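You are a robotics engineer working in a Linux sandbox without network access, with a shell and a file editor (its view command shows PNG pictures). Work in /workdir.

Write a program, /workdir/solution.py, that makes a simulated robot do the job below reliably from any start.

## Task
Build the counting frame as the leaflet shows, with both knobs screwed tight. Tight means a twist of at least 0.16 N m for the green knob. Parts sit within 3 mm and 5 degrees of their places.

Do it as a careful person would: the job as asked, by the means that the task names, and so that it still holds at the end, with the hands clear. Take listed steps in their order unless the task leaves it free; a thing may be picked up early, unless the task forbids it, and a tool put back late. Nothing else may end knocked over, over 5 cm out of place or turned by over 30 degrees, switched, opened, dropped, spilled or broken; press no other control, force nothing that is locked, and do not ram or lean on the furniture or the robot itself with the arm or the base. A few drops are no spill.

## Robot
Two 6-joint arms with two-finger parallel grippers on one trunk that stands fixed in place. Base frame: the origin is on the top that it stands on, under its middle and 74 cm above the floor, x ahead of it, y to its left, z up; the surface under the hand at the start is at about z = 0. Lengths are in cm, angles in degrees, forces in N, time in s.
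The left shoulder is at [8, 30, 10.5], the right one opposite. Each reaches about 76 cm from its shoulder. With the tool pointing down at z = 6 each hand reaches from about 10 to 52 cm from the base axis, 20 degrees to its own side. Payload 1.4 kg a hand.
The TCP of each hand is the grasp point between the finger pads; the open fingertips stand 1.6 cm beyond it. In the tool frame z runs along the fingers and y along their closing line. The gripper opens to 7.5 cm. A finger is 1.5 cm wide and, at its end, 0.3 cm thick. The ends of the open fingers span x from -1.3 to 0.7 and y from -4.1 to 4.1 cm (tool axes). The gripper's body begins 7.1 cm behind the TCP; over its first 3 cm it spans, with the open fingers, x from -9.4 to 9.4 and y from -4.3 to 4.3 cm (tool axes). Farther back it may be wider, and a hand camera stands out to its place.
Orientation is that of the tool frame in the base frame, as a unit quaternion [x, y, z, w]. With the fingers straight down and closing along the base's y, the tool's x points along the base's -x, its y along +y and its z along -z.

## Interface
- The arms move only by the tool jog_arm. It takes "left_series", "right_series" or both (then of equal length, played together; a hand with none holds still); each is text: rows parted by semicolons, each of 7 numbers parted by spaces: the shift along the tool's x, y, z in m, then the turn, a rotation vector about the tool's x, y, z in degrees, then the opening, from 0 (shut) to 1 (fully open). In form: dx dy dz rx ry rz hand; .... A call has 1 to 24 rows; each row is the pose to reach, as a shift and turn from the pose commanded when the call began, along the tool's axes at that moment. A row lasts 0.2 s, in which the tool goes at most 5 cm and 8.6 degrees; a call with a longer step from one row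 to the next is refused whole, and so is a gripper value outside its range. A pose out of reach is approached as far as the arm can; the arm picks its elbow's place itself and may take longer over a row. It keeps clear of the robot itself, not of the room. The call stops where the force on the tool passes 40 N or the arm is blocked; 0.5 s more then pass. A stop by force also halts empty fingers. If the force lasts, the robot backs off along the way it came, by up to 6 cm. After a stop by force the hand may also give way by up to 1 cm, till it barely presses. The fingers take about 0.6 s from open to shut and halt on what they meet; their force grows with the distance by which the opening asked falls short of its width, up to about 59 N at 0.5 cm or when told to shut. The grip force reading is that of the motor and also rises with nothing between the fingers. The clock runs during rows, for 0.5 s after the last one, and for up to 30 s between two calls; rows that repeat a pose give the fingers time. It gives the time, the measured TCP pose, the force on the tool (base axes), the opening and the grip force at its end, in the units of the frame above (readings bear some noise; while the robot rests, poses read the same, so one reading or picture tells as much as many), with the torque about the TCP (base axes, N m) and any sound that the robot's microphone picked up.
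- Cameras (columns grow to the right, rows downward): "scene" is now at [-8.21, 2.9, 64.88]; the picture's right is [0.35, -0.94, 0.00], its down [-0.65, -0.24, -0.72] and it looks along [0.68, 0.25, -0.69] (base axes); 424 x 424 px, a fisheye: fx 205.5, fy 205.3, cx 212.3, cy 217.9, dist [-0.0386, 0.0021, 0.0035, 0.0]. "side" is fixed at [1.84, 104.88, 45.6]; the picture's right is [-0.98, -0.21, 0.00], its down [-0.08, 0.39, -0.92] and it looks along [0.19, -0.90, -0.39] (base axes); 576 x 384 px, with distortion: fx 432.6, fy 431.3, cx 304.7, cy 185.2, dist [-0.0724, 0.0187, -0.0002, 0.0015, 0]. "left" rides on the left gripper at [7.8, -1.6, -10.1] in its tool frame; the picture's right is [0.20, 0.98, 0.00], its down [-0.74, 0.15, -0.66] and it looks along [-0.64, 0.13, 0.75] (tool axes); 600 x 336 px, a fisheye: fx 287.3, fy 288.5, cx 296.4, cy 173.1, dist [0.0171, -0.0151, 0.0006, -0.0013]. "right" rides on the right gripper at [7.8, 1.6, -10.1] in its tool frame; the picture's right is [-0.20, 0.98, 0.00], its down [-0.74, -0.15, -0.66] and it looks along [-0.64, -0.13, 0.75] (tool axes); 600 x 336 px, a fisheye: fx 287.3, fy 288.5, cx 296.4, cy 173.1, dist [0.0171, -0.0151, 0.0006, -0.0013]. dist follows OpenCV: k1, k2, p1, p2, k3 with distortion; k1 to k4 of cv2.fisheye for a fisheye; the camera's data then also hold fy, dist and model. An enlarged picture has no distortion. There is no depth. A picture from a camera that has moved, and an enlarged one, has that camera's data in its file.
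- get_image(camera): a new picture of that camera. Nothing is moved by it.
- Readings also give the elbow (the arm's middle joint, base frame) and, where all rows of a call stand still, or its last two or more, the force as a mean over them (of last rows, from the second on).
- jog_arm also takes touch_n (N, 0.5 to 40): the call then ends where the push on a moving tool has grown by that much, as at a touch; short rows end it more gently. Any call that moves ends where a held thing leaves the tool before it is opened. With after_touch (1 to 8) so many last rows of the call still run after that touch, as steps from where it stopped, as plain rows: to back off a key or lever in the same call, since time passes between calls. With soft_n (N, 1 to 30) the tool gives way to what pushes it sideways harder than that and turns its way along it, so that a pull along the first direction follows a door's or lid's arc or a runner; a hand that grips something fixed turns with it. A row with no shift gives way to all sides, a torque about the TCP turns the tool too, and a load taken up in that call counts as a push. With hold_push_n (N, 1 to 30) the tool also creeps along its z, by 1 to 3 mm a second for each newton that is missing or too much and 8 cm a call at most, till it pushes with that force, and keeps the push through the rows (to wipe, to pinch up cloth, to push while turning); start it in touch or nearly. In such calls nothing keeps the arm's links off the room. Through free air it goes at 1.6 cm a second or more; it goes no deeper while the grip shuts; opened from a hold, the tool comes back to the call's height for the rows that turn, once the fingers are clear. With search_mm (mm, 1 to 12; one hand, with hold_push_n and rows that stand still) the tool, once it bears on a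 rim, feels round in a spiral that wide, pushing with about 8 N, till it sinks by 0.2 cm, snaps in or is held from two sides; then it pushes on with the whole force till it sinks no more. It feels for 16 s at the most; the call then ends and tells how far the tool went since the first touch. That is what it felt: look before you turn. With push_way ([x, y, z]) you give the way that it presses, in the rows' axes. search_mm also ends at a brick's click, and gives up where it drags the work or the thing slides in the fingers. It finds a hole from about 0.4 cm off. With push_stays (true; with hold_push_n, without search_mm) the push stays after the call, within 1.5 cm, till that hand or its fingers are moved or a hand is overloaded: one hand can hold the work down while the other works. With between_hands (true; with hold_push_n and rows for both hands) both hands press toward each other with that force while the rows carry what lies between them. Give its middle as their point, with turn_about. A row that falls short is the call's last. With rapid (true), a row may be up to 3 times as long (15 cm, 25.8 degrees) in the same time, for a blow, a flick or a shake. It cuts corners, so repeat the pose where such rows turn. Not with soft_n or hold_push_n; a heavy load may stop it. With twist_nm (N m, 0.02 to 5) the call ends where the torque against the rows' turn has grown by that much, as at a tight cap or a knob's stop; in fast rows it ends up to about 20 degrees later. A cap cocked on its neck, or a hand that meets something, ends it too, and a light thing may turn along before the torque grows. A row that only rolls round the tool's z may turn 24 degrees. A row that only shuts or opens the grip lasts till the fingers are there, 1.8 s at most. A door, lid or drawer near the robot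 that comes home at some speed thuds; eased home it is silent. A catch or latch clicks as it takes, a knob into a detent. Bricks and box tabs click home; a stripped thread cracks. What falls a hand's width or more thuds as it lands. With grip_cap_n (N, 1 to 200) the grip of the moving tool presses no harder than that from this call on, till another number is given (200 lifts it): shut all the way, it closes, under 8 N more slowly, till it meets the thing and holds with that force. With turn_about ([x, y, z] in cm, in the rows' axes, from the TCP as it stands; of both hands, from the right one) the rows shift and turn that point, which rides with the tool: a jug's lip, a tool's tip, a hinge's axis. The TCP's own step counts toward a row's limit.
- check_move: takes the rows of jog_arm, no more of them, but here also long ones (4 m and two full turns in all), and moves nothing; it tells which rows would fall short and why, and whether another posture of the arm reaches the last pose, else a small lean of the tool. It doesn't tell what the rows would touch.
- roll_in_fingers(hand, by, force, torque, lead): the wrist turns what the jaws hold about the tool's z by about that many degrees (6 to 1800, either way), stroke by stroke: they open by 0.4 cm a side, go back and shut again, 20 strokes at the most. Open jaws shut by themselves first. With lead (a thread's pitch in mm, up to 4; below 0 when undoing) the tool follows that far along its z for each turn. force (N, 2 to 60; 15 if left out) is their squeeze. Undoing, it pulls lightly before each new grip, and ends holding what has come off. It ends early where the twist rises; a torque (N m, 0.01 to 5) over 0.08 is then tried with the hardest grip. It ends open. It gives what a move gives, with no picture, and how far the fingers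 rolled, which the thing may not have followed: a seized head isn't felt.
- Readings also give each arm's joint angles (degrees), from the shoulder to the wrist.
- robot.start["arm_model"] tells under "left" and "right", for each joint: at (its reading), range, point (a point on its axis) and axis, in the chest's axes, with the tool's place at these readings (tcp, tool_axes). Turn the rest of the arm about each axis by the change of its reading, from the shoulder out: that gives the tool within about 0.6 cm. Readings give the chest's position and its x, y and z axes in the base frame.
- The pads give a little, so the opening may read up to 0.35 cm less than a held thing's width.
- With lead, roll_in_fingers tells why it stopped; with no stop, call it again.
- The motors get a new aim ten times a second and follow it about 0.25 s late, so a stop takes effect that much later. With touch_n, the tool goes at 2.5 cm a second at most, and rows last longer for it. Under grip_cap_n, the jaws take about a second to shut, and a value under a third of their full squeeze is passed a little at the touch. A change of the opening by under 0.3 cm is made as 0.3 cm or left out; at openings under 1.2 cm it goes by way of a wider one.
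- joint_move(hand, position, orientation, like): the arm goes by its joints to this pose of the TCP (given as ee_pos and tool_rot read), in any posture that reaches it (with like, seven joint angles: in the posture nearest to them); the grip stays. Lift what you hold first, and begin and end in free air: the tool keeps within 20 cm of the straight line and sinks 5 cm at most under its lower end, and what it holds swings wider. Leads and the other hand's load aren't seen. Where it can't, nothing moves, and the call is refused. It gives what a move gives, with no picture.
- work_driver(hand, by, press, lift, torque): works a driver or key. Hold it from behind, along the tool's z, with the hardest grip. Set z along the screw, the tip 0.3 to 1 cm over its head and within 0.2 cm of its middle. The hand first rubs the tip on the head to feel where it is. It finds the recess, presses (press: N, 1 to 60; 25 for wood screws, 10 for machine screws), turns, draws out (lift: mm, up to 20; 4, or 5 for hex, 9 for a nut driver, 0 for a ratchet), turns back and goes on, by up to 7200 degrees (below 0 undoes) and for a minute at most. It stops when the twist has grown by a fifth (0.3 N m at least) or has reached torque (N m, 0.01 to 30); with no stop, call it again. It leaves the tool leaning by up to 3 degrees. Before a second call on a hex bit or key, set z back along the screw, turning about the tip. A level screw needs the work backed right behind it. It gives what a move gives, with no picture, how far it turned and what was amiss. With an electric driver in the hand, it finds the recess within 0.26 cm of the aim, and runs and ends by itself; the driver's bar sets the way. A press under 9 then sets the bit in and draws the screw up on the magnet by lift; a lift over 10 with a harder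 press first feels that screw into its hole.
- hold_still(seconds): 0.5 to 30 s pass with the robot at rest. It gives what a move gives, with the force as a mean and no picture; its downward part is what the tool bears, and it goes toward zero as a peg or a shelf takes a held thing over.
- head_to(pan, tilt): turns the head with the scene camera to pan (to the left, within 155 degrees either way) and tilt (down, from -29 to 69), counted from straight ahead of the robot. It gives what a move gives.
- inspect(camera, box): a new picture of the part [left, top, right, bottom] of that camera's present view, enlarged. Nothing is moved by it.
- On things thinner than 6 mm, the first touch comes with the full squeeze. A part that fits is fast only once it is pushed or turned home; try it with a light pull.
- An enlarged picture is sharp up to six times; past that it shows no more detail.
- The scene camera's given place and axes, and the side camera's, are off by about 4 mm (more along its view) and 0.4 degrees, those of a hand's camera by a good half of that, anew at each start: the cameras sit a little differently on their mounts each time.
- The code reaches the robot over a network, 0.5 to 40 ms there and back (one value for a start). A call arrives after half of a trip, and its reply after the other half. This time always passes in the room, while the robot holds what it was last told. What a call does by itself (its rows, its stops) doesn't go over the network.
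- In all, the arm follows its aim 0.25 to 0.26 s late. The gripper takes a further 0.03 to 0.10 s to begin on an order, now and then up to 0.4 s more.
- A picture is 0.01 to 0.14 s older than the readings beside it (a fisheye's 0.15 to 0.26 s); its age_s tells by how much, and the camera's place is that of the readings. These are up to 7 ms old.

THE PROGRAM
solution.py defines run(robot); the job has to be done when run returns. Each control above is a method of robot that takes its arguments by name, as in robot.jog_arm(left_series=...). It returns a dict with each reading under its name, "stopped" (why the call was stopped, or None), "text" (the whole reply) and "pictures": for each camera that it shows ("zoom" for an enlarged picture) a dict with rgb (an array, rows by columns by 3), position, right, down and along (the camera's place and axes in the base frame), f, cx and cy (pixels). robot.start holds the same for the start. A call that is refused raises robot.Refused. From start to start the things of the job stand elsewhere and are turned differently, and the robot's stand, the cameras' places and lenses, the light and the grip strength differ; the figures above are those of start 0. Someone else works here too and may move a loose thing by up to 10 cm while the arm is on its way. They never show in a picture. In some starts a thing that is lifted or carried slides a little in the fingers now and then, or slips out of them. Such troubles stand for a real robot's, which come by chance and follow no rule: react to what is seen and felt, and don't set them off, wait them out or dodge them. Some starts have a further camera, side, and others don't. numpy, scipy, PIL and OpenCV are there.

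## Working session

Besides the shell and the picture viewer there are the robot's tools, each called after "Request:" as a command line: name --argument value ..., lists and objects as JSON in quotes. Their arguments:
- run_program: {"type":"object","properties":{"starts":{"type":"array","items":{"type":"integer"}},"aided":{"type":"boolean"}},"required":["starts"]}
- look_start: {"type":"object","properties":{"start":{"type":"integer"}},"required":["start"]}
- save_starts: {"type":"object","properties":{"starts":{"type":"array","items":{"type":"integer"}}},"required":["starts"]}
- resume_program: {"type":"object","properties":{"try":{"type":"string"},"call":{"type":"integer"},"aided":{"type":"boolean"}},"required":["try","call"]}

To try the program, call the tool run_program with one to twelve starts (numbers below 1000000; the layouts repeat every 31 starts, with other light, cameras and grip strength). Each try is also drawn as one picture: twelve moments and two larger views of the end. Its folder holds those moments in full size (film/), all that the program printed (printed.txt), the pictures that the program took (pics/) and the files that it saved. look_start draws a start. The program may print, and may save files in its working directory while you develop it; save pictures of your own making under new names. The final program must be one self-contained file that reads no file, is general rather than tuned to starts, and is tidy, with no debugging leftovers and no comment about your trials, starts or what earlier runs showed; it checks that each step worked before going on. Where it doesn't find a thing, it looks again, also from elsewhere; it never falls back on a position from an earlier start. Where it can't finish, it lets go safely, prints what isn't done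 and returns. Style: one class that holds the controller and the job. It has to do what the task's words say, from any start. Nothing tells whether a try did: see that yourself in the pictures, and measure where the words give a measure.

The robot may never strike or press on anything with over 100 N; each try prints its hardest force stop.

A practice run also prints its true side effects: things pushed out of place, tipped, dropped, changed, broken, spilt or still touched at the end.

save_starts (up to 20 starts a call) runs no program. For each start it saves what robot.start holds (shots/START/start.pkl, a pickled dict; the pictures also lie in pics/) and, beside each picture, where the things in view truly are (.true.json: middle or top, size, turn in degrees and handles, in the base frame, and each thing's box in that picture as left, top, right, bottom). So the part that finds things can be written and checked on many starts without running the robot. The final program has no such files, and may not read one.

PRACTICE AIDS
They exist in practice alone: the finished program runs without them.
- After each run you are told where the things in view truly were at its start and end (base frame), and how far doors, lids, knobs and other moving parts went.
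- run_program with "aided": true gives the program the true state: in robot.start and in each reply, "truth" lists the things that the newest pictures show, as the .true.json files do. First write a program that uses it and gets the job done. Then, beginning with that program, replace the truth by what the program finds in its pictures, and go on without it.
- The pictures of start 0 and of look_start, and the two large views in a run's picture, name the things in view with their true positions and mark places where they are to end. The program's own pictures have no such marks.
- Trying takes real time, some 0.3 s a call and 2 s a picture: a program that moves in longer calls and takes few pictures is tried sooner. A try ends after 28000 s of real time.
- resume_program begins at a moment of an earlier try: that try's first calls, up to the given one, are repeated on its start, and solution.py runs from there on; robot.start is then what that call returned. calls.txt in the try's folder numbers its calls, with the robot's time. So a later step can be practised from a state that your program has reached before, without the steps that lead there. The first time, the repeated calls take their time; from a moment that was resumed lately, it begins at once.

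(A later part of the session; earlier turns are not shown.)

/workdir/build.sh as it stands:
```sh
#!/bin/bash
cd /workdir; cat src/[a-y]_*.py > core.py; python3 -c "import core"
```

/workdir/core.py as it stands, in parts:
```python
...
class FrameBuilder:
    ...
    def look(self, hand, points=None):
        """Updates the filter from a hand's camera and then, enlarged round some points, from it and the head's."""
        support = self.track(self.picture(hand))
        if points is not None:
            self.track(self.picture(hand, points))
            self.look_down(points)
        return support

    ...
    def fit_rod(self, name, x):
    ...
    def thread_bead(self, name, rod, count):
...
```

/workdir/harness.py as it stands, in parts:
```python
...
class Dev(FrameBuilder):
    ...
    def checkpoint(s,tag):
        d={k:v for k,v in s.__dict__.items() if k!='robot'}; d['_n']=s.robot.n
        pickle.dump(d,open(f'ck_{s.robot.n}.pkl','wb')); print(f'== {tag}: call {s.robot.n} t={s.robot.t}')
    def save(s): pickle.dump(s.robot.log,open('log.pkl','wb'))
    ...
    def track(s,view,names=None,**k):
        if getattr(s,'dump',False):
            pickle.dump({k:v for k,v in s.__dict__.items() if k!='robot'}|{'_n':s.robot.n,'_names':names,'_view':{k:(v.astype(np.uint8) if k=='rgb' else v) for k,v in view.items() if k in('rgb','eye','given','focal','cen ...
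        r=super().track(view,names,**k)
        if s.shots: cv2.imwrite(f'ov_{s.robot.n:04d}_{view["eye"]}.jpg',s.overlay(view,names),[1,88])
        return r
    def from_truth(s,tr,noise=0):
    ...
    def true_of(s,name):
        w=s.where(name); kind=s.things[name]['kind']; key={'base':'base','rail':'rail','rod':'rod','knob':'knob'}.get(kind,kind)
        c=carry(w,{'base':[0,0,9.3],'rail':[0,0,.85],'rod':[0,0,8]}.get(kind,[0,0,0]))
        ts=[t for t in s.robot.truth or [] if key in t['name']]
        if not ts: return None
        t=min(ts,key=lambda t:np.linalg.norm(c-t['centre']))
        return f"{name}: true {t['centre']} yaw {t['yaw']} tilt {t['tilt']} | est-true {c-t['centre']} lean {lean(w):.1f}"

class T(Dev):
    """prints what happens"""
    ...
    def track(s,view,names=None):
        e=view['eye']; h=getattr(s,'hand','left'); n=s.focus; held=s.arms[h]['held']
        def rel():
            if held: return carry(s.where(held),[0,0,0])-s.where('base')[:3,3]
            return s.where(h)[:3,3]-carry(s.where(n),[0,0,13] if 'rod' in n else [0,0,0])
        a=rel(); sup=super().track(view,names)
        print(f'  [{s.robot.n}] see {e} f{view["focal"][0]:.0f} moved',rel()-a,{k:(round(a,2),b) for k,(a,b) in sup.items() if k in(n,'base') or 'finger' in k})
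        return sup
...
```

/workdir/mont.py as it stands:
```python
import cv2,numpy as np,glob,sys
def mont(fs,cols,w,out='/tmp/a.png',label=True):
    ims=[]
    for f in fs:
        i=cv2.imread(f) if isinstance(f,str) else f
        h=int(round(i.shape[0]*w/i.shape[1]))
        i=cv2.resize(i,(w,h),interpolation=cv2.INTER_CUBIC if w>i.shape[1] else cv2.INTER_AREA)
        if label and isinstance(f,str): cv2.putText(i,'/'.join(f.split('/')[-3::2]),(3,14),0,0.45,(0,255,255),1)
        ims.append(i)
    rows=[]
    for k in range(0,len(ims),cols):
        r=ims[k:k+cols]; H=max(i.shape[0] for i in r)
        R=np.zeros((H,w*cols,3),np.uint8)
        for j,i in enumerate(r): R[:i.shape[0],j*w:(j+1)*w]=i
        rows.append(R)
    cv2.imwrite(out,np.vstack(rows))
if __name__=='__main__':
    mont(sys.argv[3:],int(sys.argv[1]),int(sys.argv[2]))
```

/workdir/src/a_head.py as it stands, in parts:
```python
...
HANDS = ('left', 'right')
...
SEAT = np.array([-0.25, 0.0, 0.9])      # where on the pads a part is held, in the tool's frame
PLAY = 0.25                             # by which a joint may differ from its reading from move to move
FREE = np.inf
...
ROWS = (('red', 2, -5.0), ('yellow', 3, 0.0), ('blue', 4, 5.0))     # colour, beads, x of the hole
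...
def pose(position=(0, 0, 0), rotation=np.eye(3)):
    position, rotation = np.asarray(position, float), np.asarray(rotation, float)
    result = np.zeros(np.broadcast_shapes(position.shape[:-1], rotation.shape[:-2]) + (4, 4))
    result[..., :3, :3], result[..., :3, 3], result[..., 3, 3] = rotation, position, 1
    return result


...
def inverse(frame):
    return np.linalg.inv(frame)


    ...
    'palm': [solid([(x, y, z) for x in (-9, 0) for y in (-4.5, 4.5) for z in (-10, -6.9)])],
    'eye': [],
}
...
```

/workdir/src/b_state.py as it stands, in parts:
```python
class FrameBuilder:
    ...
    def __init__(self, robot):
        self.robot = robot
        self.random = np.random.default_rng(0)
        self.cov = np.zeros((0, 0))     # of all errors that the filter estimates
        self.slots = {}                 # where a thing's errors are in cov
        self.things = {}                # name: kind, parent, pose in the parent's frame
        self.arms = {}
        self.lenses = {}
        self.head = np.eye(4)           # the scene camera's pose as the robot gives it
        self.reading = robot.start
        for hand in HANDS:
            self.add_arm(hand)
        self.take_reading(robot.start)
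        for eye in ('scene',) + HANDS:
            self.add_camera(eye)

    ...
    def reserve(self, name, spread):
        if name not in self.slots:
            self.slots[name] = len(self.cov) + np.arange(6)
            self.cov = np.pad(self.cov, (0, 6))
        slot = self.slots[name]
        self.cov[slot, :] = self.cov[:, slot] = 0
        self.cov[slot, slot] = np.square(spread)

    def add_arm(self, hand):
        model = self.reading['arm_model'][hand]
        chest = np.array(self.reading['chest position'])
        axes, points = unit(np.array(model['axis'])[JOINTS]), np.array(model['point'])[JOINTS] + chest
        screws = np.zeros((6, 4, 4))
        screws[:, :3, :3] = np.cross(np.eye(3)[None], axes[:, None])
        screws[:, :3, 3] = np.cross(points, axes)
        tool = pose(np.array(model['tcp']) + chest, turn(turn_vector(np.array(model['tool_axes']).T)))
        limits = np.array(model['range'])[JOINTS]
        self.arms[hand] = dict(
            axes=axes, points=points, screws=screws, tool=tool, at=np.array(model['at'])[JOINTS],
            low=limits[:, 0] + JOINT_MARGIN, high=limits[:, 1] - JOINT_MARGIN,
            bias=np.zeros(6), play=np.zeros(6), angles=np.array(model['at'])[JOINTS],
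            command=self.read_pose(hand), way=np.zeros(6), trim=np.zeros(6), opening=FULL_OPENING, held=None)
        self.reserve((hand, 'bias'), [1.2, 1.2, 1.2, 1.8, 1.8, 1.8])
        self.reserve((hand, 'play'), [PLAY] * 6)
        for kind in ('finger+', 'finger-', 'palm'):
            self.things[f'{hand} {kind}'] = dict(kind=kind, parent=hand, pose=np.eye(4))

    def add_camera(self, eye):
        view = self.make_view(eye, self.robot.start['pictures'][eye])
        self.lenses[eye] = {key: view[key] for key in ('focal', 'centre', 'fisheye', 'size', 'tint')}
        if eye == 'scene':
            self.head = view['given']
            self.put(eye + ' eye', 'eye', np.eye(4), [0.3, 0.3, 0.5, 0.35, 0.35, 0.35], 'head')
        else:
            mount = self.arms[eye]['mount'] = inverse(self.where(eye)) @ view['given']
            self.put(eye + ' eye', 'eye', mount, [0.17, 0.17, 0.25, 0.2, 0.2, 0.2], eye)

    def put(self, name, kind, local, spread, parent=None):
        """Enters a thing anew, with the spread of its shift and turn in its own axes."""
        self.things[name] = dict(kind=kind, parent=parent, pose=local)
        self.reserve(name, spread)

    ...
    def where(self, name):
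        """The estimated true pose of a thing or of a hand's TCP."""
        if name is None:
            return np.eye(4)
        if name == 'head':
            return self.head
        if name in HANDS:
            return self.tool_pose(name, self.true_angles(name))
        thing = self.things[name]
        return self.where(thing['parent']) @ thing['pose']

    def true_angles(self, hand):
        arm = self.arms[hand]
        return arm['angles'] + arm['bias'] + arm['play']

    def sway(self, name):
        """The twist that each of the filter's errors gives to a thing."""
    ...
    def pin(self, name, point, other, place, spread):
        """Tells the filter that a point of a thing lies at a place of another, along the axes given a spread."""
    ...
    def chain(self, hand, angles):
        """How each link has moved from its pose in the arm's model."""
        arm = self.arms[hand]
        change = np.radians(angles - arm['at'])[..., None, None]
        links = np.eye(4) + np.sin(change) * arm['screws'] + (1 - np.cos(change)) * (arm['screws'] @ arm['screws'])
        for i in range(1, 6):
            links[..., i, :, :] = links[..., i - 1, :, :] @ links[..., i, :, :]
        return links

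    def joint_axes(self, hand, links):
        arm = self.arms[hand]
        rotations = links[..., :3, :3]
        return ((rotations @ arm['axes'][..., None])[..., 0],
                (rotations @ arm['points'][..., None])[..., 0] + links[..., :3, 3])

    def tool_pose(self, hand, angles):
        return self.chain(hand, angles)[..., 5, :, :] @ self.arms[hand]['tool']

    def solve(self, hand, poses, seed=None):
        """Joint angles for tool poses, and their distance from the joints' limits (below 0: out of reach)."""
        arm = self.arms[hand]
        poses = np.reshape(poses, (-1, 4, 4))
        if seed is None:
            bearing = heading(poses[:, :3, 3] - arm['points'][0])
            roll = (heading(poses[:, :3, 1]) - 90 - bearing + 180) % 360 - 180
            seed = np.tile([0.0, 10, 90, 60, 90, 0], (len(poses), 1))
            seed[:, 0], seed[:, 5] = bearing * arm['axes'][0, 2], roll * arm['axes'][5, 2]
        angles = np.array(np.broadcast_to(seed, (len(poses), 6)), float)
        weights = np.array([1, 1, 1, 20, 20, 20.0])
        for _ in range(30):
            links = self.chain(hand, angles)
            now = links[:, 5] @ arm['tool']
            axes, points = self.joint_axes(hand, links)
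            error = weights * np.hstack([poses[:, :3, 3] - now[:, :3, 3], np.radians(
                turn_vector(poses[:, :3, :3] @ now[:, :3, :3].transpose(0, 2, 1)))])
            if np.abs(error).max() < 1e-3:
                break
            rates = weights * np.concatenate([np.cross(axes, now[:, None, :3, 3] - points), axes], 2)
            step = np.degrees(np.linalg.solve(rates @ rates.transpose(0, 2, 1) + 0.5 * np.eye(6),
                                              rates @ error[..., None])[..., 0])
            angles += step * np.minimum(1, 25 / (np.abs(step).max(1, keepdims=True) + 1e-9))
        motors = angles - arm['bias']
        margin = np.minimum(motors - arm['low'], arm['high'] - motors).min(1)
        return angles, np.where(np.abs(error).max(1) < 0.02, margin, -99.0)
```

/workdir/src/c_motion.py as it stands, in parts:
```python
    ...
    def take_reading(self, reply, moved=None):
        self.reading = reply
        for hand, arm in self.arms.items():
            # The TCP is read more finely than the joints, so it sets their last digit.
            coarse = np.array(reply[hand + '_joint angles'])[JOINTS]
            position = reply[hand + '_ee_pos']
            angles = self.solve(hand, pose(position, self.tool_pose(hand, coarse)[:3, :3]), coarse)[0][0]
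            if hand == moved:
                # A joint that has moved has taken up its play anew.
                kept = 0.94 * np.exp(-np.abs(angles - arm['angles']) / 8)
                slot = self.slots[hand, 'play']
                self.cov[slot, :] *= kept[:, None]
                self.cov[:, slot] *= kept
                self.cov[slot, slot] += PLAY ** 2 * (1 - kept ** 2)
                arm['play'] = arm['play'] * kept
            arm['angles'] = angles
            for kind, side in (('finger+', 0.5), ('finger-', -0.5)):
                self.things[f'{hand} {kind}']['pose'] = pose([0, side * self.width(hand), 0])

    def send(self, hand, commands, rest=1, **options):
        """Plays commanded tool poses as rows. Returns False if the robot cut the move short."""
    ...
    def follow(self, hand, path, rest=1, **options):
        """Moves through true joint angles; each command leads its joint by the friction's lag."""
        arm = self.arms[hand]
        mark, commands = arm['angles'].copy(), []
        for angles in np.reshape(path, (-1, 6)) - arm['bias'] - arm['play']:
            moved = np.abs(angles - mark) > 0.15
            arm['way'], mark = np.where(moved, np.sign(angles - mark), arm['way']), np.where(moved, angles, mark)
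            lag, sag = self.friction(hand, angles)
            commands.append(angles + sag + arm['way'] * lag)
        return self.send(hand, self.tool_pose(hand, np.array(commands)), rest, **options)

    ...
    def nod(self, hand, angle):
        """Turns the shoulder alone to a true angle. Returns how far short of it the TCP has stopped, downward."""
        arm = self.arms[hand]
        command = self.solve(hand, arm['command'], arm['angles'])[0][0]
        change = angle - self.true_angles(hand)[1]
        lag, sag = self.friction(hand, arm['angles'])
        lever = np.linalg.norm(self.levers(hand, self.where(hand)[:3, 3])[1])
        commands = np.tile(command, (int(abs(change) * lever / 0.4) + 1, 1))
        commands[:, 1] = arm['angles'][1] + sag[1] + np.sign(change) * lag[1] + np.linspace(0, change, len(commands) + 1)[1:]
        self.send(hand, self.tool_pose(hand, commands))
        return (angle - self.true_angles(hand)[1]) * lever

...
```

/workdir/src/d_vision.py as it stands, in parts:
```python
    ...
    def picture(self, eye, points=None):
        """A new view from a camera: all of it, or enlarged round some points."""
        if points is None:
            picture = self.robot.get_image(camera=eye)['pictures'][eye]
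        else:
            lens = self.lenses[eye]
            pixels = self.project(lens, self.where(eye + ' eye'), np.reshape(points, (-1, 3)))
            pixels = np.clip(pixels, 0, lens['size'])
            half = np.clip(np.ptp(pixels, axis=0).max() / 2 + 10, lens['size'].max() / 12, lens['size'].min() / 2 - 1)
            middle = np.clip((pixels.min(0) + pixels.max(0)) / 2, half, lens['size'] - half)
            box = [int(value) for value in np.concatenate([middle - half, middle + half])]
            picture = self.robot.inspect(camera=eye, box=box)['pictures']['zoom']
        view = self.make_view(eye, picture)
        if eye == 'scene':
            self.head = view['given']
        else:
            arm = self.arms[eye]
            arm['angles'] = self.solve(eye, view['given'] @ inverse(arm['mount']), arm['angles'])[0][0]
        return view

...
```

```bash
cd /workdir; python3 - <<'EOF'
import re
def sub(f,a,b,c=1):
    s=open(f).read(); assert a in s,(f,a); open(f,'w').write(s.replace(a,b) if c==0 else s.replace(a,b,c))
sub('src/a_head.py',"PLAY = 0.25                             # by which a joint may differ from its reading from move to move",
"PLAY = np.array([0.2, 0.15, 0.12, 0.15, 0.2, 0.25])     # by which a joint may differ from its reading from move to move")
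sub('src/b_state.py',"""        for hand in HANDS:
            self.add_arm(hand)
""","""        self.put('trunk', 'mount', np.eye(4), [0, 0, 0, 1.2, 1.5, 0])
        for hand in HANDS:
            self.add_arm(hand)
""")
sub('src/b_state.py',"""        self.reserve((hand, 'bias'), [1.2, 1.2, 1.2, 1.8, 1.8, 1.8])
        self.reserve((hand, 'play'), [PLAY] * 6)
""","""        self.put(hand + ' mount', 'mount', np.eye(4), [2, 2, 2, 0.3, 0.3, 0.2], 'trunk')
        self.reserve((hand, 'bias'), [0.8, 1.0, 1.0, 2.5, 2.0, 2.0])
        self.reserve((hand, 'play'), PLAY)
        self.pin(hand, [0, 0, 0], None, tool[:3, 3], [0.25] * 3)        # the readings are zeroed at the home pose
""")
sub('src/b_state.py',"inverse(self.where(eye)) @ view['given']","inverse(self.motor_pose(eye, self.arms[eye]['angles'])) @ view['given']")
sub('src/b_state.py',"self.put(eye + ' eye', 'eye',","self.put(eye + ' eye', 'mount',",0)
sub('src/a_head.py',"    'eye': [],","    'mount': [],")
sub('src/b_state.py',"""        if name in HANDS:
            axes, points = self.joint_axes(name, self.chain(name, self.true_angles(name)))
""","""        if name in HANDS:
            result = self.sway(name + ' mount')
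            axes, points = self.joint_axes(name, self.chain(name, self.true_angles(name)))
""")
sub('src/b_state.py',"""        for i in range(1, 6):
            links""","""        links[..., 0, :, :] = self.where(hand + ' mount') @ links[..., 0, :, :]
        for i in range(1, 6):
            links""")
sub('src/b_state.py',"""    def solve(self, hand""","""    def motor_pose(self, hand, angles):
        \"\"\"The tool pose that the robot reads, or is to be given, for its motors' angles.\"\"\"
        return inverse(self.where(hand + ' mount')) @ self.tool_pose(hand, angles)

    def motor_angles(self, hand, reading, seed):
        return self.solve(hand, self.where(hand + ' mount') @ reading, seed)[0][0]

    def solve(self, hand""")
sub('src/c_motion.py',"self.solve(hand, pose(position, self.tool_pose(hand, coarse)[:3, :3]), coarse)[0][0]","self.motor_angles(hand, pose(position, self.motor_pose(hand, coarse)[:3, :3]), coarse)")
sub('src/c_motion.py',"self.send(hand, self.tool_pose(","self.send(hand, self.motor_pose(",0)
sub('src/c_motion.py',"self.solve(hand, arm['command'], arm['angles'])[0][0]","self.motor_angles(hand, arm['command'], arm['angles'])")
sub('src/d_vision.py',"self.solve(eye, view['given'] @ inverse(arm['mount']), arm['angles'])[0][0]","self.motor_angles(eye, view['given'] @ inverse(arm['mount']), arm['angles'])")
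EOF
./build.sh; grep -n "'eye'" src/*.py | head; cat > solution.py <<'EOF'
import sys; sys.path.insert(0,'/workdir')
from harness import *
def run(robot):
    d=T(robot); d.from_truth(robot.start['truth']); t=time.time()
    for h in HANDS:
        d.track(d.picture(h),[h+' finger+',h+' finger-']); d.look(h)
    try:
        for i,(c,n,x) in enumerate(ROWS):
            d.fit_rod(f'rod {i+1}',x); print(d.true_of(f'rod {i+1}')); d.checkpoint('rod')
        for i,(c,n,x) in enumerate(ROWS[:1]):
            for k in range(n):
                d.thread_bead(f'{c} {k+1}',f'rod {i+1}',k); print(d.true_of(f'{c} {k+1}'),d.true_of(f'rod {i+1}')); d.checkpoint('bead')
    finally:
        d.save(); print('time',time.time()-t)
EOF
```

```text
src/d_vision.py:112:        camera = self.where(view['eye'] + ' eye')
src/d_vision.py:152:        camera, points = self.where(view['eye'] + ' eye'), edge['points']
src/d_vision.py:160:        own = self.sway(view['eye'] + ' eye')
src/d_vision.py:232:            eye = self.where(view['eye'] + ' eye')[:3, 3]
```

Request:
run_program --starts '[0]' --aided true

```text
start 0: the program crashed; ended at 325 s after 237 calls; force stops 0; side effects: cf red1 is still touched; picture: runs/015_start0/film.png
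truly, at the start (base frame, cm): counting frame base middle [20.0, -1.2, 9.3], turned 74.0 degrees; wooden rod middle [36.1, 1.7, 8.5], turned -99.0 degrees; wooden rod middle [35.4, -2.8, 8.5], turned -99.0 degrees; wooden rod middle [34.8, -7.2, 8.5], turned -99.0 degrees; red wooden bead middle [24.2, 50.7, 1.8], turned -105.0 degrees; red wooden bead middle [16.4, 46.1, 1.8], turned -105.0 degrees; yellow wooden bead middle [19.7, 58.5, 1.8], turned -105.0 degrees; yellow wooden bead middle [28.8, 42.9, 1.8], turned -105.0 degrees; yellow wooden bead middle [25.9, 56.9, 1.8], turned -105.0 degrees; blue wooden bead middle [18.1, 52.3, 1.8], turned -105.0 degrees; blue wooden bead middle [22.6, 44.5, 1.8], turned -105.0 degrees; blue wooden bead middle [32.1, 55.2, 1.8], turned -105.0 degrees; blue wooden bead middle [30.4, 49.0, 1.8], turned -105.0 degrees; top rail middle [37.8, 20.9, 0.9], turned -75.0 degrees; green knob middle [16.0, 20.3, 1.2], turned 100.0 degrees; green knob middle [37.0, -17.0, 1.2], turned 162.0 degrees
truly, at the end (base frame, cm): counting frame base middle [20.0, -1.2, 9.3], turned 74.0 degrees; wooden rod middle [18.6, -6.0, 8.7], turned -133.0 degrees; wooden rod middle [20.0, -1.2, 8.7], turned -115.0 degrees; wooden rod middle [21.4, 3.6, 8.7], turned -70.0 degrees; red wooden bead middle [18.7, -6.1, 4.1], turned 134.0 degrees; red wooden bead middle [18.8, -6.6, 19.2], turned 90.0 degrees; yellow wooden bead middle [19.7, 58.5, 1.8], turned -105.0 degrees; yellow wooden bead middle [28.8, 42.9, 1.8], turned -105.0 degrees; yellow wooden bead middle [25.9, 56.9, 1.8], turned -105.0 degrees; blue wooden bead middle [18.1, 52.3, 1.8], turned -105.0 degrees; blue wooden bead middle [22.6, 44.5, 1.8], turned -105.0 degrees; blue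 wooden bead middle [32.1, 55.2, 1.8], turned -105.0 degrees; blue wooden bead middle [30.4, 49.0, 1.8], turned -105.0 degrees; top rail middle [37.8, 20.9, 0.9], turned -75.0 degrees; green knob middle [16.0, 20.3, 1.2], turned 100.0 degrees; green knob middle [37.0, -17.0, 1.2], turned 162.0 degrees
0.  ] {'base': (0.61, 155), 'red 2': (0.51, 122)}
  [221] see scene f1154 moved [-0. -0. -0.] {'base': (0.72, 179)}
  poised red 2: true [18.7, -6.4, 19.0] yaw 90.0 tilt 3 | est-true [-0.2  0.5  0.1] lean 1.9 |  est-true [ 0.    0.04 -0.  ] lean 0.0
  [222] nod short 0.95 [-0.12  1.97 -0.41 -0.07 -0.23 -0.06] F [-2.6, 7.2, -0.5]
  [223] nod short 0.27 [ 0.03 -2.03 -0.22 -0.18  0.18 -0.05] F [1.1, -5.6, 3.0]
  [225] settle x1 0.12 -> 0.04 [ 0.03  1.93 -0.17  0.1  -0.04 -0.09]
  [226] see left f287 moved [-0.02 -0.01 -0.02] {'base': (0.59, 71), 'red 2': (0.76, 36)}
  [227] see left f942 moved [-0.01  0.01 -0.02] {'base': (0.62, 154), 'red 2': (0.51, 121)}
  [228] see scene f1154 moved [-0. -0. -0.] {'base': (0.72, 180)}
  poised red 2: true [18.7, -6.4, 18.9] yaw 90.0 tilt 3 | est-true [-0.21  0.51  0.12] lean 1.7 |  est-true [ 0.    0.04 -0.  ] lean 0.0
  [229] nod short 1.01 [-0.14  1.75 -0.34 -0.11 -0.28 -0.14] F [-1.5, 6.2, 0.8]
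  [230] nod short 0.23 [ 0.   -1.87 -0.44 -0.02  0.21  0.02] F [2.2, -5.6, 3.4]
  [232] settle x1 0.13 -> 0.01 [-0.01  1.72  0.24 -0.23 -0.05 -0.02]
  [233] see left f287 moved [ 0.01  0.   -0.02] {'base': (0.59, 70), 'red 2': (0.74, 36)}
  [234] see left f935 moved [-0.02  0.01 -0.02] {'base': (0.62, 157), 'red 2': (0.52, 120)}
  [235] see scene f1154 moved [-0. -0. -0.] {'base': (0.73, 180)}
  poised red 2: true [18.7, -6.5, 18.9] yaw 90.0 tilt 3 | est-true [-0.18  0.59  0.14] lean 1.6 |  est-true [ 0.    0.04 -0.  ] lean 0.0
  [236] nod short 0.96 [-0.15  1.64 -0.08 -0.29 -0.23 -0.02] F [-2.2, 5.9, 0.5]
  [237] nod short 0.10 [-0.01 -1.75 -0.37  0.09  0.2  -0.  ] F [1.9, -5.9, 2.9]
time 216.94863152503967
Traceback (most recent call last):
  File "solution.py", line 12, in run
    d.thread_bead(f'{c} {k+1}',f'rod {i+1}',k); print(d.true_of(f'{c} {k+1}'),d.true_of(f'rod {i+1}')); d.checkpoint('bead')
    ~~~~~~~~~~~~~^^^^^^^^^^^^^^^^^^^^^^^^^^^^^
  File "/workdir/core.py", line 1052, in thread_bead
    self.enter(hand, lambda: over_rod(BEAD_HEIGHT / 2), put, [[0, 0, -BEAD_HEIGHT / 2]], 0.7)
    ~~~~~~~~~~^^^^^^^^^^^^^^^^^^^^^^^^^^^^^^^^^^^^^^^^^^^^^^^^^^^^^^^^^^^^^^^^^^^^^^^^^^^^^^^
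  File "/workdir/core.py", line 1029, in enter
    raise Trouble(f'the {name} does not go in')
core.Trouble: the red 2 does not go in
```

```bash
cd /workdir; sed -n 1,400p runs/015_start0/printed.txt | cut -c1-190 | head -190
```

```text
  [1] see left f287 moved [0. 0. 0.] {'left finger+': (0.5, 25), 'left finger-': (0.69, 24)}
  [2] see left f287 moved [0.02 0.02 0.01] {}
  [3] see right f287 moved [-0. -0. -0.] {'right finger+': (0.86, 25), 'right finger-': (0.81, 25)}
  [4] see right f287 moved [ 0. -0.  0.] {}
TAKE left rod 1 [35.66  2.14 15.2 ] tilt 26
  [6] travel right  [-105.  -15.   80.   74.   92.   -1.] 2.0
  [7] travel left [-0.05 -0.21  0.01] rot [-0.02 -0.05 -0.31] [47. 10. 79. 61. 94. -3.] 1.0
  [8] see left f287 moved [-0.5   0.51 -0.77] {'base': (0.74, 10), 'rod 1': (0.67, 59)}
  [11] settle x2 0.14 -> 0.06 [-0.05  1.52 -0.15  0.07  0.02 -0.09]
  [12] see left f287 moved [-0.05 -0.13  0.06] {'rod 1': (0.62, 69)}
  [13] see left f927 moved [-0.03 -0.01 -0.  ] {'rod 1': (0.69, 165)}
  [17] see scene f1192 moved [-0.09  0.04  0.03] {'base': (0.8, 15), 'rod 1': (0.75, 44)}
  [19] settle x1 0.04 -> 0.05 [ 0.03  1.53  0.12 -0.19 -0.03  0.09]
  [20] see left f287 moved [0.02 0.02 0.02] {'rod 1': (0.7, 68)}
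  [21] see left f940 moved [-0.01 -0.01 -0.  ] {'rod 1': (0.72, 166)}
  [22] see scene f1196 moved [-0.01  0.    0.  ] {'base': (0.73, 26), 'rod 1': (0.74, 45)}
  poised rod 1: true [36.1, 1.7, 8.5] yaw -99.0 tilt 0 | est-true [ 0.11  0.02 -0.  ] lean 0.2 |  est-true [ 0.02  0.03 -0.  ] lean 0.0
  [23] nod short -0.01 [-0.08  1.58  0.2  -0.11 -0.11 -0.  ] F [-2.2, 1.6, -0.9]
  [25] glide [-0.06  0.07  0.09] rot [-0.19 -0.05  0.06] F [-4.4, 4.2, -4.8]
  [26] see left f287 moved [ 0.16 -0.12  0.11] {'rod 1': (0.66, 50)}
  width 0.88 grip [ 5.77 -0.02 13.54] rod 1: true [36.1, 1.8, 11.6] yaw -99.0 tilt 0 | est-true [ 0.18 -0.09  0.12] lean 0.6
  [27] travel left [-0.    0.02 -0.14] rot [ 0.28  0.11 -0.3 ] [73. 11. 78. 61. 90. -7.] 2.0
  [28] see left f287 moved [ 0.06  0.38 -0.24] {'base': (0.57, 95), 'rod 1': (0.45, 50)}
  [30] settle x1 0.14 -> 0.04 [ 0.07  1.28 -0.14  0.11  0.04  0.03]
  [31] see left f287 moved [-0.1  -0.07  0.06] {'base': (0.61, 92), 'rod 1': (0.43, 50)}
  [32] see left f1181 moved [-0.03  0.04 -0.02] {'rod 1': (0.51, 191), 'base': (0.67, 194)}
  [36] see scene f1194 moved [ 0.08 -0.22 -0.22] {'rod 1': (0.49, 50), 'base': (0.78, 256)}
  [41] settle x4 0.06 -> 0.08 [-0.    1.34 -0.12  0.02  0.12 -0.04]
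  [42] see left f287 moved [-0.06 -0.05  0.02] {'base': (0.61, 92), 'rod 1': (0.38, 50)}
  [43] see left f1189 moved [-0.04  0.01 -0.03] {'rod 1': (0.49, 190), 'base': (0.73, 191)}
  [44] see scene f1192 moved [ 0.   -0.   -0.03] {'rod 1': (0.47, 50), 'base': (0.79, 257)}
  [47] settle x3 0.18 -> 0.02 [ 0.09  1.34 -0.12  0.1   0.11  0.06]
  [48] see left f287 moved [ 0.03 -0.03  0.02] {'base': (0.63, 94), 'rod 1': (0.44, 50)}
  [49] see left f1191 moved [-0.04  0.01 -0.03] {'rod 1': (0.51, 191), 'base': (0.73, 193)}
  [50] see scene f1192 moved [ 0.    0.   -0.01] {'rod 1': (0.49, 50), 'base': (0.79, 258)}
  [52] settle x2 0.10 -> 0.03 [-0.08  1.39 -0.04 -0.02 -0.07  0.01]
  [53] see left f287 moved [ 0.1  -0.01  0.03] {'base': (0.61, 92), 'rod 1': (0.45, 50)}
  [54] see left f1192 moved [-0.03  0.01 -0.02] {'rod 1': (0.53, 191), 'base': (0.74, 195)}
  [55] see scene f1192 moved [-0.    0.   -0.01] {'rod 1': (0.51, 50), 'base': (0.79, 256)}
  poised rod 1: true [18.6, -6.0, 11.5] yaw -130.0 tilt 2 | est-true [ 0.05 -0.12 -0.24] lean 1.4 |  est-true [ 0.09 -0.11 -0.  ] lean 0.0
  [56] nod short 0.22 [-0.15  2.46  0.25 -0.24 -0.18 -0.03] F [-1.6, 4.1, -1.4]
  [57] glide [0.1  0.02 0.05] rot [0.37 0.05 0.25] F [1.4, -6.3, 3.7]
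  [59] glide [0.11 0.   0.16] rot [-0.11 -0.32 -0.15] F [-1.6, -0.5, -3.5]
  [60] see left f287 moved [-0.07 -0.24  0.05] {'base': (0.64, 75), 'rod 1': (0.39, 58)}
rod 1: true [18.6, -6.0, 8.7] yaw -130.0 tilt 0 | est-true [ 0.08 -0.05 -0.01] lean 0.4
== rod: call 60 t=78.0
TAKE left rod 2 [35.13 -2.22 15.2 ] tilt 26
  [61] travel left [ 0.31 -0.12  0.37] rot [-1.03 -0.76 -0.03] [ 48.  18.  67.  64.  86. -14.] 0.8
  [62] see left f287 moved [-0.07  0.02 -0.02] {'rod 2': (0.7, 51), 'base': (0.57, 27)}
  [65] settle x2 0.31 -> 0.07 [ 0.1   1.49 -0.25  0.21 -0.01 -0.06]
  [66] see left f287 moved [ 0.08  0.07 -0.02] {'base': (0.67, 14), 'rod 2': (0.68, 69)}
  [67] see left f913 moved [-0.02 -0.   -0.01] {'rod 2': (0.73, 162)}
  [71] see scene f1190 moved [-0.  0.  0.] {'rod 2': (0.7, 42), 'base': (0.38, 7)}
  [72] settle x1 0.16 -> 0.05 [ 0.01  1.45 -0.02  0.09  0.14  0.04]
  [73] see left f287 moved [ 0.02 -0.    0.  ] {'base': (0.7, 15), 'rod 2': (0.62, 69)}
  [74] see left f899 moved [-0.02 -0.01 -0.01] {'rod 2': (0.74, 160)}
  [75] see scene f1192 moved [-0.  0. -0.] {'rod 2': (0.72, 42), 'base': (0.32, 6)}
  poised rod 2: true [35.5, -2.8, 8.5] yaw -99.0 tilt 0 | est-true [-0.05  0.03 -0.  ] lean 0.2 |  est-true [ 0.08 -0.11 -0.  ] lean 0.0
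  [76] nod short 0.25 [-0.01  1.    0.1   0.01 -0.07  0.02] F [-2.9, 3.8, -2.6]
  [77] nod short 0.24 [ 0.01  0.01 -0.02  0.    0.    0.01] F [-2.7, 4.1, -2.3]
  [79] glide [-0.04  0.08  0.35] rot [-0.3  -0.19  0.06] F [-6.0, 5.9, -5.2]
  [80] see left f287 moved [ 0.24 -0.08  0.02] {'base': (0.75, 13), 'rod 2': (0.66, 50)}
  width 0.87 grip [ 6.18  0.07 13.75] rod 2: true [35.3, -2.7, 11.8] yaw -99.0 tilt 0 | est-true [ 0.17 -0.18  0.1 ] lean 0.9
  [81] travel left [-0.07  0.    0.14] rot [-0.12 -0.02 -0.22] [ 67.   1.  87.  60.  86. -12.] 1.4
  [82] see left f287 moved [ 0.02 -0.   -0.06] {'rod 2': (0.44, 50), 'base': (0.65, 135)}
  [84] settle x1 0.08 -> 0.05 [-0.03  1.5   0.4  -0.36 -0.07 -0.04]
  [85] see left f287 moved [-0.13 -0.14  0.03] {'rod 2': (0.44, 50), 'base': (0.63, 145)}
  [86] see left f1185 moved [-0.06  0.08 -0.04] {'base': (0.66, 87), 'rod 2': (0.55, 191)}
  [90] see scene f1194 moved [ 0.05 -0.13 -0.08] {'base': (0.75, 274), 'rod 2': (0.52, 53)}
  [93] settle x2 0.09 -> 0.02 [-0.15  1.56  0.17 -0.13 -0.26 -0.14]
  [94] see left f287 moved [ 0.03 -0.08  0.05] {'rod 2': (0.44, 50), 'base': (0.63, 146)}
  [95] see left f1189 moved [-0.04  0.02 -0.03] {'base': (0.73, 90), 'rod 2': (0.55, 191)}
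  [96] see scene f1196 moved [-0.01  0.02 -0.  ] {'base': (0.77, 273), 'rod 2': (0.51, 53)}
  poised rod 2: true [19.9, -1.3, 11.6] yaw -115.0 tilt 2 | est-true [ 0.09 -0.05 -0.22] lean 1.7 |  est-true [ 0.08 -0.1  -0.  ] lean 0.0
  [97] nod short 0.21 [-0.14  2.73  0.01 -0.02 -0.08 -0.12] F [-2.1, 2.5, -1.0]
  [98] glide [-0.03  0.03  0.11] rot [ 0.19 -0.12 -0.03] F [1.7, -4.5, 2.2]
  [100] glide [ 0.   -0.02  0.07] rot [-0.21  0.06 -0.49] F [-1.3, -0.9, -3.6]
  [101] see left f287 moved [ 0.09 -0.26  0.08] {'rod 2': (0.44, 57), 'base': (0.67, 141)}
rod 2: true [20.0, -1.2, 8.7] yaw -115.0 tilt 0 | est-true [ 0.04 -0.04 -0.01] lean 0.5
== rod: call 101 t=124.8
TAKE right rod 3 [34.28 -7.58 13.76] tilt 20
  [103] travel left  [-105.  -15.   78.   71.   93.   -4.] 2.4
  [105] travel right [-0.2   0.34  0.02] rot [0.19 0.58 0.51] [39.  8. 82. 67. 88. -6.] 2.6
  [106] see right f287 moved [ 0.16  0.19 -0.25] {'base': (0.5, 86), 'rod 3': (0.74, 58)}
  [108] settle x1 0.03 -> 0.05 [ 0.03  0.98 -0.18  0.3   0.02 -0.15]
  [109] see right f287 moved [-0.03  0.    0.  ] {'base': (0.52, 91), 'rod 3': (0.67, 77)}
  [110] see right f703 moved [-0.02 -0.03 -0.01] {'rod 3': (0.72, 191)}
  [114] see scene f1192 moved [ 0.01  0.   -0.  ] {'rod 3': (0.88, 36)}
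  poised rod 3: true [34.8, -7.3, 8.5] yaw -99.0 tilt 0 | est-true [-0.18  0.12  0.  ] lean 0.1 |  est-true [-0.02 -0.09 -0.  ] lean 0.0
  [115] nod short -0.08 [-0.05  1.23  0.23 -0.16 -0.08  0.05] F [-3.7, -2.9, -2.9]
  [117] glide [-0.01 -0.01  0.06] rot [-0.01  0.12  0.02] F [-5.0, -3.5, -4.5]
  [118] see right f287 moved [0.13 0.08 0.07] {'base': (0.56, 86), 'rod 3': (0.75, 50)}
  width 0.88 grip [ 3.89  0.01 12.42] rod 3: true [34.7, -7.3, 11.5] yaw -99.0 tilt 0 | est-true [-0.07  0.09  0.1 ] lean 0.4
  [119] travel right [-0.08  0.04  0.01] rot [-0.24  0.12  0.31] [66. 11. 80. 66. 87. -7.] 2.0
  [120] see right f287 moved [ 0.13 -0.19 -0.1 ] {'base': (0.6, 59), 'rod 3': (0.33, 34)}
  [122] settle x1 0.09 -> 0.02 [-0.08  0.91  0.06 -0.02 -0.1  -0.09]
  [123] see right f287 moved [-0.26  0.05 -0.02] {'base': (0.53, 59), 'rod 3': (0.34, 50)}
  [124] see right f1373 moved [-0.05 -0.15 -0.03] {'rod 3': (0.37, 166), 'base': (0.57, 169)}
  [128] see scene f1192 moved [ 0.04  0.11 -0.16] {'rod 3': (0.34, 44), 'base': (0.78, 220)}
  [131] settle x2 0.11 -> 0.01 [ 0.07  1.43 -0.12  0.09  0.09  0.06]
  [132] see right f287 moved [0.02 0.02 0.04] {'base': (0.72, 59), 'rod 3': (0.26, 49)}
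  [133] see right f1377 moved [ 0.   -0.05 -0.04] {'rod 3': (0.31, 92), 'base': (0.71, 175)}
  [134] see scene f1192 moved [ 0.02  0.05 -0.06] {'rod 3': (0.39, 44), 'base': (0.79, 230)}
  poised rod 3: true [21.4, 3.6, 11.4] yaw -70.0 tilt 1 | est-true [-0.06 -0.02 -0.27] lean 1.3 |  est-true [-0.04  0.   -0.  ] lean 0.0
  [135] nod short 0.13 [ 0.01  2.61  0.18 -0.37 -0.09 -0.12] F [-2.2, -3.3, -1.3]
  [136] glide [-0.01  0.07  0.05] rot [-0.4   0.06  0.1 ] F [2.9, 5.9, 3.5]
  [138] glide [ 0.06 -0.06 -0.03] rot [-0.36 -0.06  0.14] F [-0.6, 1.5, -2.9]
  [139] see right f287 moved [-0.01  0.29  0.08] {'base': (0.69, 90), 'rod 3': (0.31, 47)}
rod 3: true [21.4, 3.6, 8.7] yaw -70.0 tilt 0 | est-true [-0.09 -0.08 -0.01] lean 0.7
== rod: call 139 t=178.2
TAKE left red 1 [23.93 50.33  2.56] tilt 20
  [141] travel right  [-106.  -16.   78.   74.   91.   -0.] 2.7
  [142] travel left [0.15 0.18 0.67] rot [ 0.99 -1.44 -0.14] [-50. -17. 129.  42.  92. -10.] 0.9
  [143] see left f287 moved [-0.38  0.06 -0.05] {'red 1': (0.76, 30)}
  [146] settle x2 0.19 -> 0.07 [ 0.25  1.96  0.03 -0.1   0.19  0.22]
  [147] see left f287 moved [ 0.07  0.04 -0.06] {'red 1': (0.66, 38)}
  [148] see left f694 moved [-0.01  0.   -0.02] {'red 1': (0.15, 93)}
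  [152] see scene f1183 moved [ 0. -0.  0.] {'red 1': (0.0, 26)}
  poised red 1: true [24.2, 50.7, 1.8] yaw -105.0 tilt 0 | est-true [ 0.1  -0.09 -0.  ] lean 0.0 |  est-true [-0.02  0.04 -0.  ] lean 0.0
  [153] nod short 0.06 [ 0.03  1.73  0.17 -0.1   0.14  0.1 ] F [-2.5, -2.2, 0.0]
  [155] glide [ 0.08 -0.08 -0.11] rot [-0.26  0.22 -0.11] F [-0.3, 2.0, -3.3]
  [156] see left f287 moved [-0.07  0.08 -0.18] {'red 1': (0.52, 34)}
  width 3.0 grip [-0.11 -0.    0.96] red 1: true [24.2, 50.6, 5.1] yaw -104.0 tilt 0 | est-true [ 0.08  0.05 -0.09] lean 0.3
  [158] travel left [-0.6   0.02  0.06] rot [-0.01  0.85 -0.39] [73. 19. 62. 75. 89. -6.] 4.9
  [159] see left f287 moved [ 0.03  0.04 -0.04] {'base': (0.55, 65), 'red 1': (0.49, 33)}
  [163] settle x3 0.04 -> 0.04 [-0.05  1.06  0.03 -0.09 -0.04 -0.03]
  [164] see left f287 moved [-0.17 -0.03 -0.04] {'base': (0.55, 70), 'red 1': (0.5, 33)}
  [165] see left f925 moved [-0.02  0.02 -0.  ] {'base': (0.61, 146), 'red 1': (0.36, 114)}
  [169] see scene f1156 moved [ 0.01 -0.03 -0.02] {'base': (0.74, 190)}
  [171] settle x2 0.21 -> 0.06 [-0.08  1.26 -0.03  0.09 -0.02 -0.02]
  [172] see left f287 moved [-0.02 -0.01  0.01] {'base': (0.55, 69), 'red 1': (0.49, 33)}
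  [173] see left f935 moved [-0.02  0.02 -0.01] {'base': (0.61, 155), 'red 1': (0.35, 116)}
  [174] see scene f1156 moved [ 0.   -0.01 -0.01] {'base': (0.73, 185)}
  [175] settle x1 0.15 -> 0.05 [-0.02  1.27 -0.14  0.04  0.01 -0.12]
  [176] see left f287 moved [0.01 0.   0.02] {'base': (0.54, 70), 'red 1': (0.49, 34)}
  [177] see left f937 moved [-0.02  0.01 -0.01] {'base': (0.62, 154), 'red 1': (0.36, 116)}
  [178] see scene f1156 moved [-0. -0. -0.] {'base': (0.73, 185)}
  poised red 1: true [18.5, -6.0, 18.8] yaw 136.0 tilt 2 | est-true [-0.07  0.22 -0.11] lean 1.3 |  est-true [ 0.    0.04 -0.  ] lean 0.0
  [179] nod short 0.37 [-0.08  2.44  0.16  0.01 -0.17 -0.12] F [-1.5, 2.8, -1.7]
  [180] glide [ 0.03 -0.06  0.14] rot [-0.07 -0.06  0.08] F [2.1, -7.5, 4.3]
  [181] !! None ['heard: thud']
  [182] glide [0.17 0.12 0.11] rot [-0.3  -0.2   0.13] F [-0.1, -0.6, -3.6]
  [183] see left f287 moved [-0.08 -0.06 -0.07] {'base': (0.55, 78), 'red 1': (0.67, 8)}
red 1: true [18.7, -6.1, 4.1] yaw 134.0 tilt 0 | est-true [-0.02  0.03 -0.38] lean 0.0 rod 1: true [18.7, -6.1, 8.7] yaw -133.0 tilt 1 | est-true [-0.08  0.1  -0.05] lean 0.4
== bead: call 183 t=246.8
TAKE left red 2 [16.47 45.46  2.56] tilt 20
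  [185] travel left [-0.02  0.17  0.1 ] rot [ 0.02 -0.27  0.05] [-52. -33. 138.  55. 106.  32.] 2.4
  [186] see left f287 moved [-0.05 -0.15  0.04] {'red 2': (0.68, 30)}
  [188] settle x1 0.17 -> 0.05 [0.25 2.64 0.   0.01 0.13 0.24]
  [189] see left f287 moved [-0.04  0.04  0.03] {'red 2': (0.62, 38)}
  [190] see left f910 moved [0.02 0.02 0.01] {'red 2': (0.17, 123)}
  [194] see scene f1171 moved [ 0.   -0.01  0.  ] {'red 2': (0.31, 18)}
  poised red 2: true [16.4, 46.1, 1.8] yaw -105.0 tilt 0 | est-true [ 0.12 -0.11  0.  ] lean 0.0 |  est-true [ 0.01  0.04 -0.  ] lean 0.0
  [195] nod short -0.07 [-0.13  2.87  0.3  -0.26  0.05 -0.02] F [-1.3, -2.4, -1.4]
  [197] glide [0.11 0.04 0.03] rot [ 0.03 -0.02  0.01] F [-0.2, 1.1, -3.2]
  [198] see left f287 moved [ 0.05 -0.01  0.02] {'red 2': (0.58, 37)}
  width 3.08 grip [-0.18 -0.02  0.76] red 2: true [16.3, 46.2, 5.4] yaw -105.0 tilt 0 | est-true [ 0.2  -0.12 -0.07] lean 0.2
  [200] travel left [-0.03  0.2   0.16] rot [-0.06  0.11  0.13] [72. 19. 62. 74. 90. -6.] 5.4
  [201] see left f287 moved [ 0.07  0.14 -0.02] {'base': (0.56, 73), 'red 2': (0.72, 37)}
  [206] settle x4 0.06 -> 0.05 [-0.    1.63 -0.26  0.14  0.08  0.07]
  [207] see left f287 moved [-0.17 -0.   -0.04] {'base': (0.54, 69), 'red 2': (0.73, 37)}
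  [208] see left f933 moved [-0.02  0.04 -0.  ] {'base': (0.61, 146), 'red 2': (0.48, 121)}
  [212] see scene f1150 moved [-0. -0. -0.] {'base': (0.74, 180)}
  [214] settle x2 0.29 -> 0.06 [-0.05  1.98 -0.21  0.19  0.06  0.02]
  [215] see left f287 moved [-0.05 -0.    0.02] {'base': (0.57, 70), 'red 2': (0.75, 37)}
  [216] see left f942 moved [-0.02  0.02 -0.  ] {'base': (0.62, 157), 'red 2': (0.5, 122)}
  [217] see scene f1154 moved [-0. -0. -0.] {'base': (0.73, 179)}
  [218] settle x1 0.17 -> 0.04 [ 0.02  1.86  0.    0.06 -0.03 -0.01]
  [219] see left f287 moved [-0.01  0.01  0.  ] {'base': (0.59, 70), 'red 2': (0.74, 36)}
  [220] see left f948 moved [-0.02  0.01  0.  ] {'base': (0.61, 155), 'red 2': (0.51, 122)}
  [221] see scene f1154 moved [-0. -0. -0.] {'base': (0.72, 179)}
  poised red 2: true [18.7, -6.4, 19.0] yaw 90.0 tilt 3 | est-true [-0.2  0.5  0.1] lean 1.9 |  est-true [ 0.    0.04 -0.  ] lean 0.0
  [222] nod short 0.95 [-0.12  1.97 -0.41 -0.07 -0.23 -0.06] F [-2.6, 7.2, -0.5]
  [223] nod short 0.27 [ 0.03 -2.03 -0.22 -0.18  0.18 -0.05] F [1.1, -5.6, 3.0]
  [225] settle x1 0.12 -> 0.04 [ 0.03  1.93 -0.17  0.1  -0.04 -0.09]
  [226] see left f287 moved [-0.02 -0.01 -0.02] {'base': (0.59, 71), 'red 2': (0.76, 36)}
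  [227] see left f942 moved [-0.01  0.01 -0.02] {'base': (0.62, 154), 'red 2': (0.51, 121)}
  [228] see scene f1154 moved [-0. -0. -0.] {'base': (0.72, 180)}
  poised red 2: true [18.7, -6.4, 18.9] yaw 90.0 tilt 3 | est-true [-0.21  0.51  0.12] lean 1.7 |  est-true [ 0.    0.04 -0.  ] lean 0.0
  [229] nod short 1.01 [-0.14  1.75 -0.34 -0.11 -0.28 -0.14] F [-1.5, 6.2, 0.8]
  [230] nod short 0.23 [ 0.   -1.87 -0.44 -0.02  0.21  0.02] F [2.2, -5.6, 3.4]
  [232] settle x1 0.13 -> 0.01 [-0.01  1.72  0.24 -0.23 -0.05 -0.02]
  [233] see left f287 moved [ 0.01  0.   -0.02] {'base': (0.59, 70), 'red 2': (0.74, 36)}
  [234] see left f935 moved [-0.02  0.01 -0.02] {'base': (0.62, 157), 'red 2': (0.52, 120)}
  [235] see scene f1154 moved [-0. -0. -0.] {'base': (0.73, 180)}
  poised red 2: true [18.7, -6.5, 18.9] yaw 90.0 tilt 3 | est-true [-0.18  0.59  0.14] lean 1.6 |  est-true [ 0.    0.04 -0.  ] lean 0.0
  [236] nod short 0.96 [-0.15  1.64 -0.08 -0.29 -0.23 -0.02] F [-2.2, 5.9, 0.5]
  [237] nod short 0.10 [-0.01 -1.75 -0.37  0.09  0.2  -0.  ] F [1.9, -5.9, 2.9]
time 216.94863152503967
Traceback (most recent call last):
```

```bash
cd /workdir/runs/015_start0; python3 ../../mont.py 3 600 ov_0148_left.jpg ov_0165_left.jpg ov_0208_left.jpg ov_0212_scene.jpg ov_0152_scene.jpg ov_0207_left.jpg
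```

```text
(no output)
```

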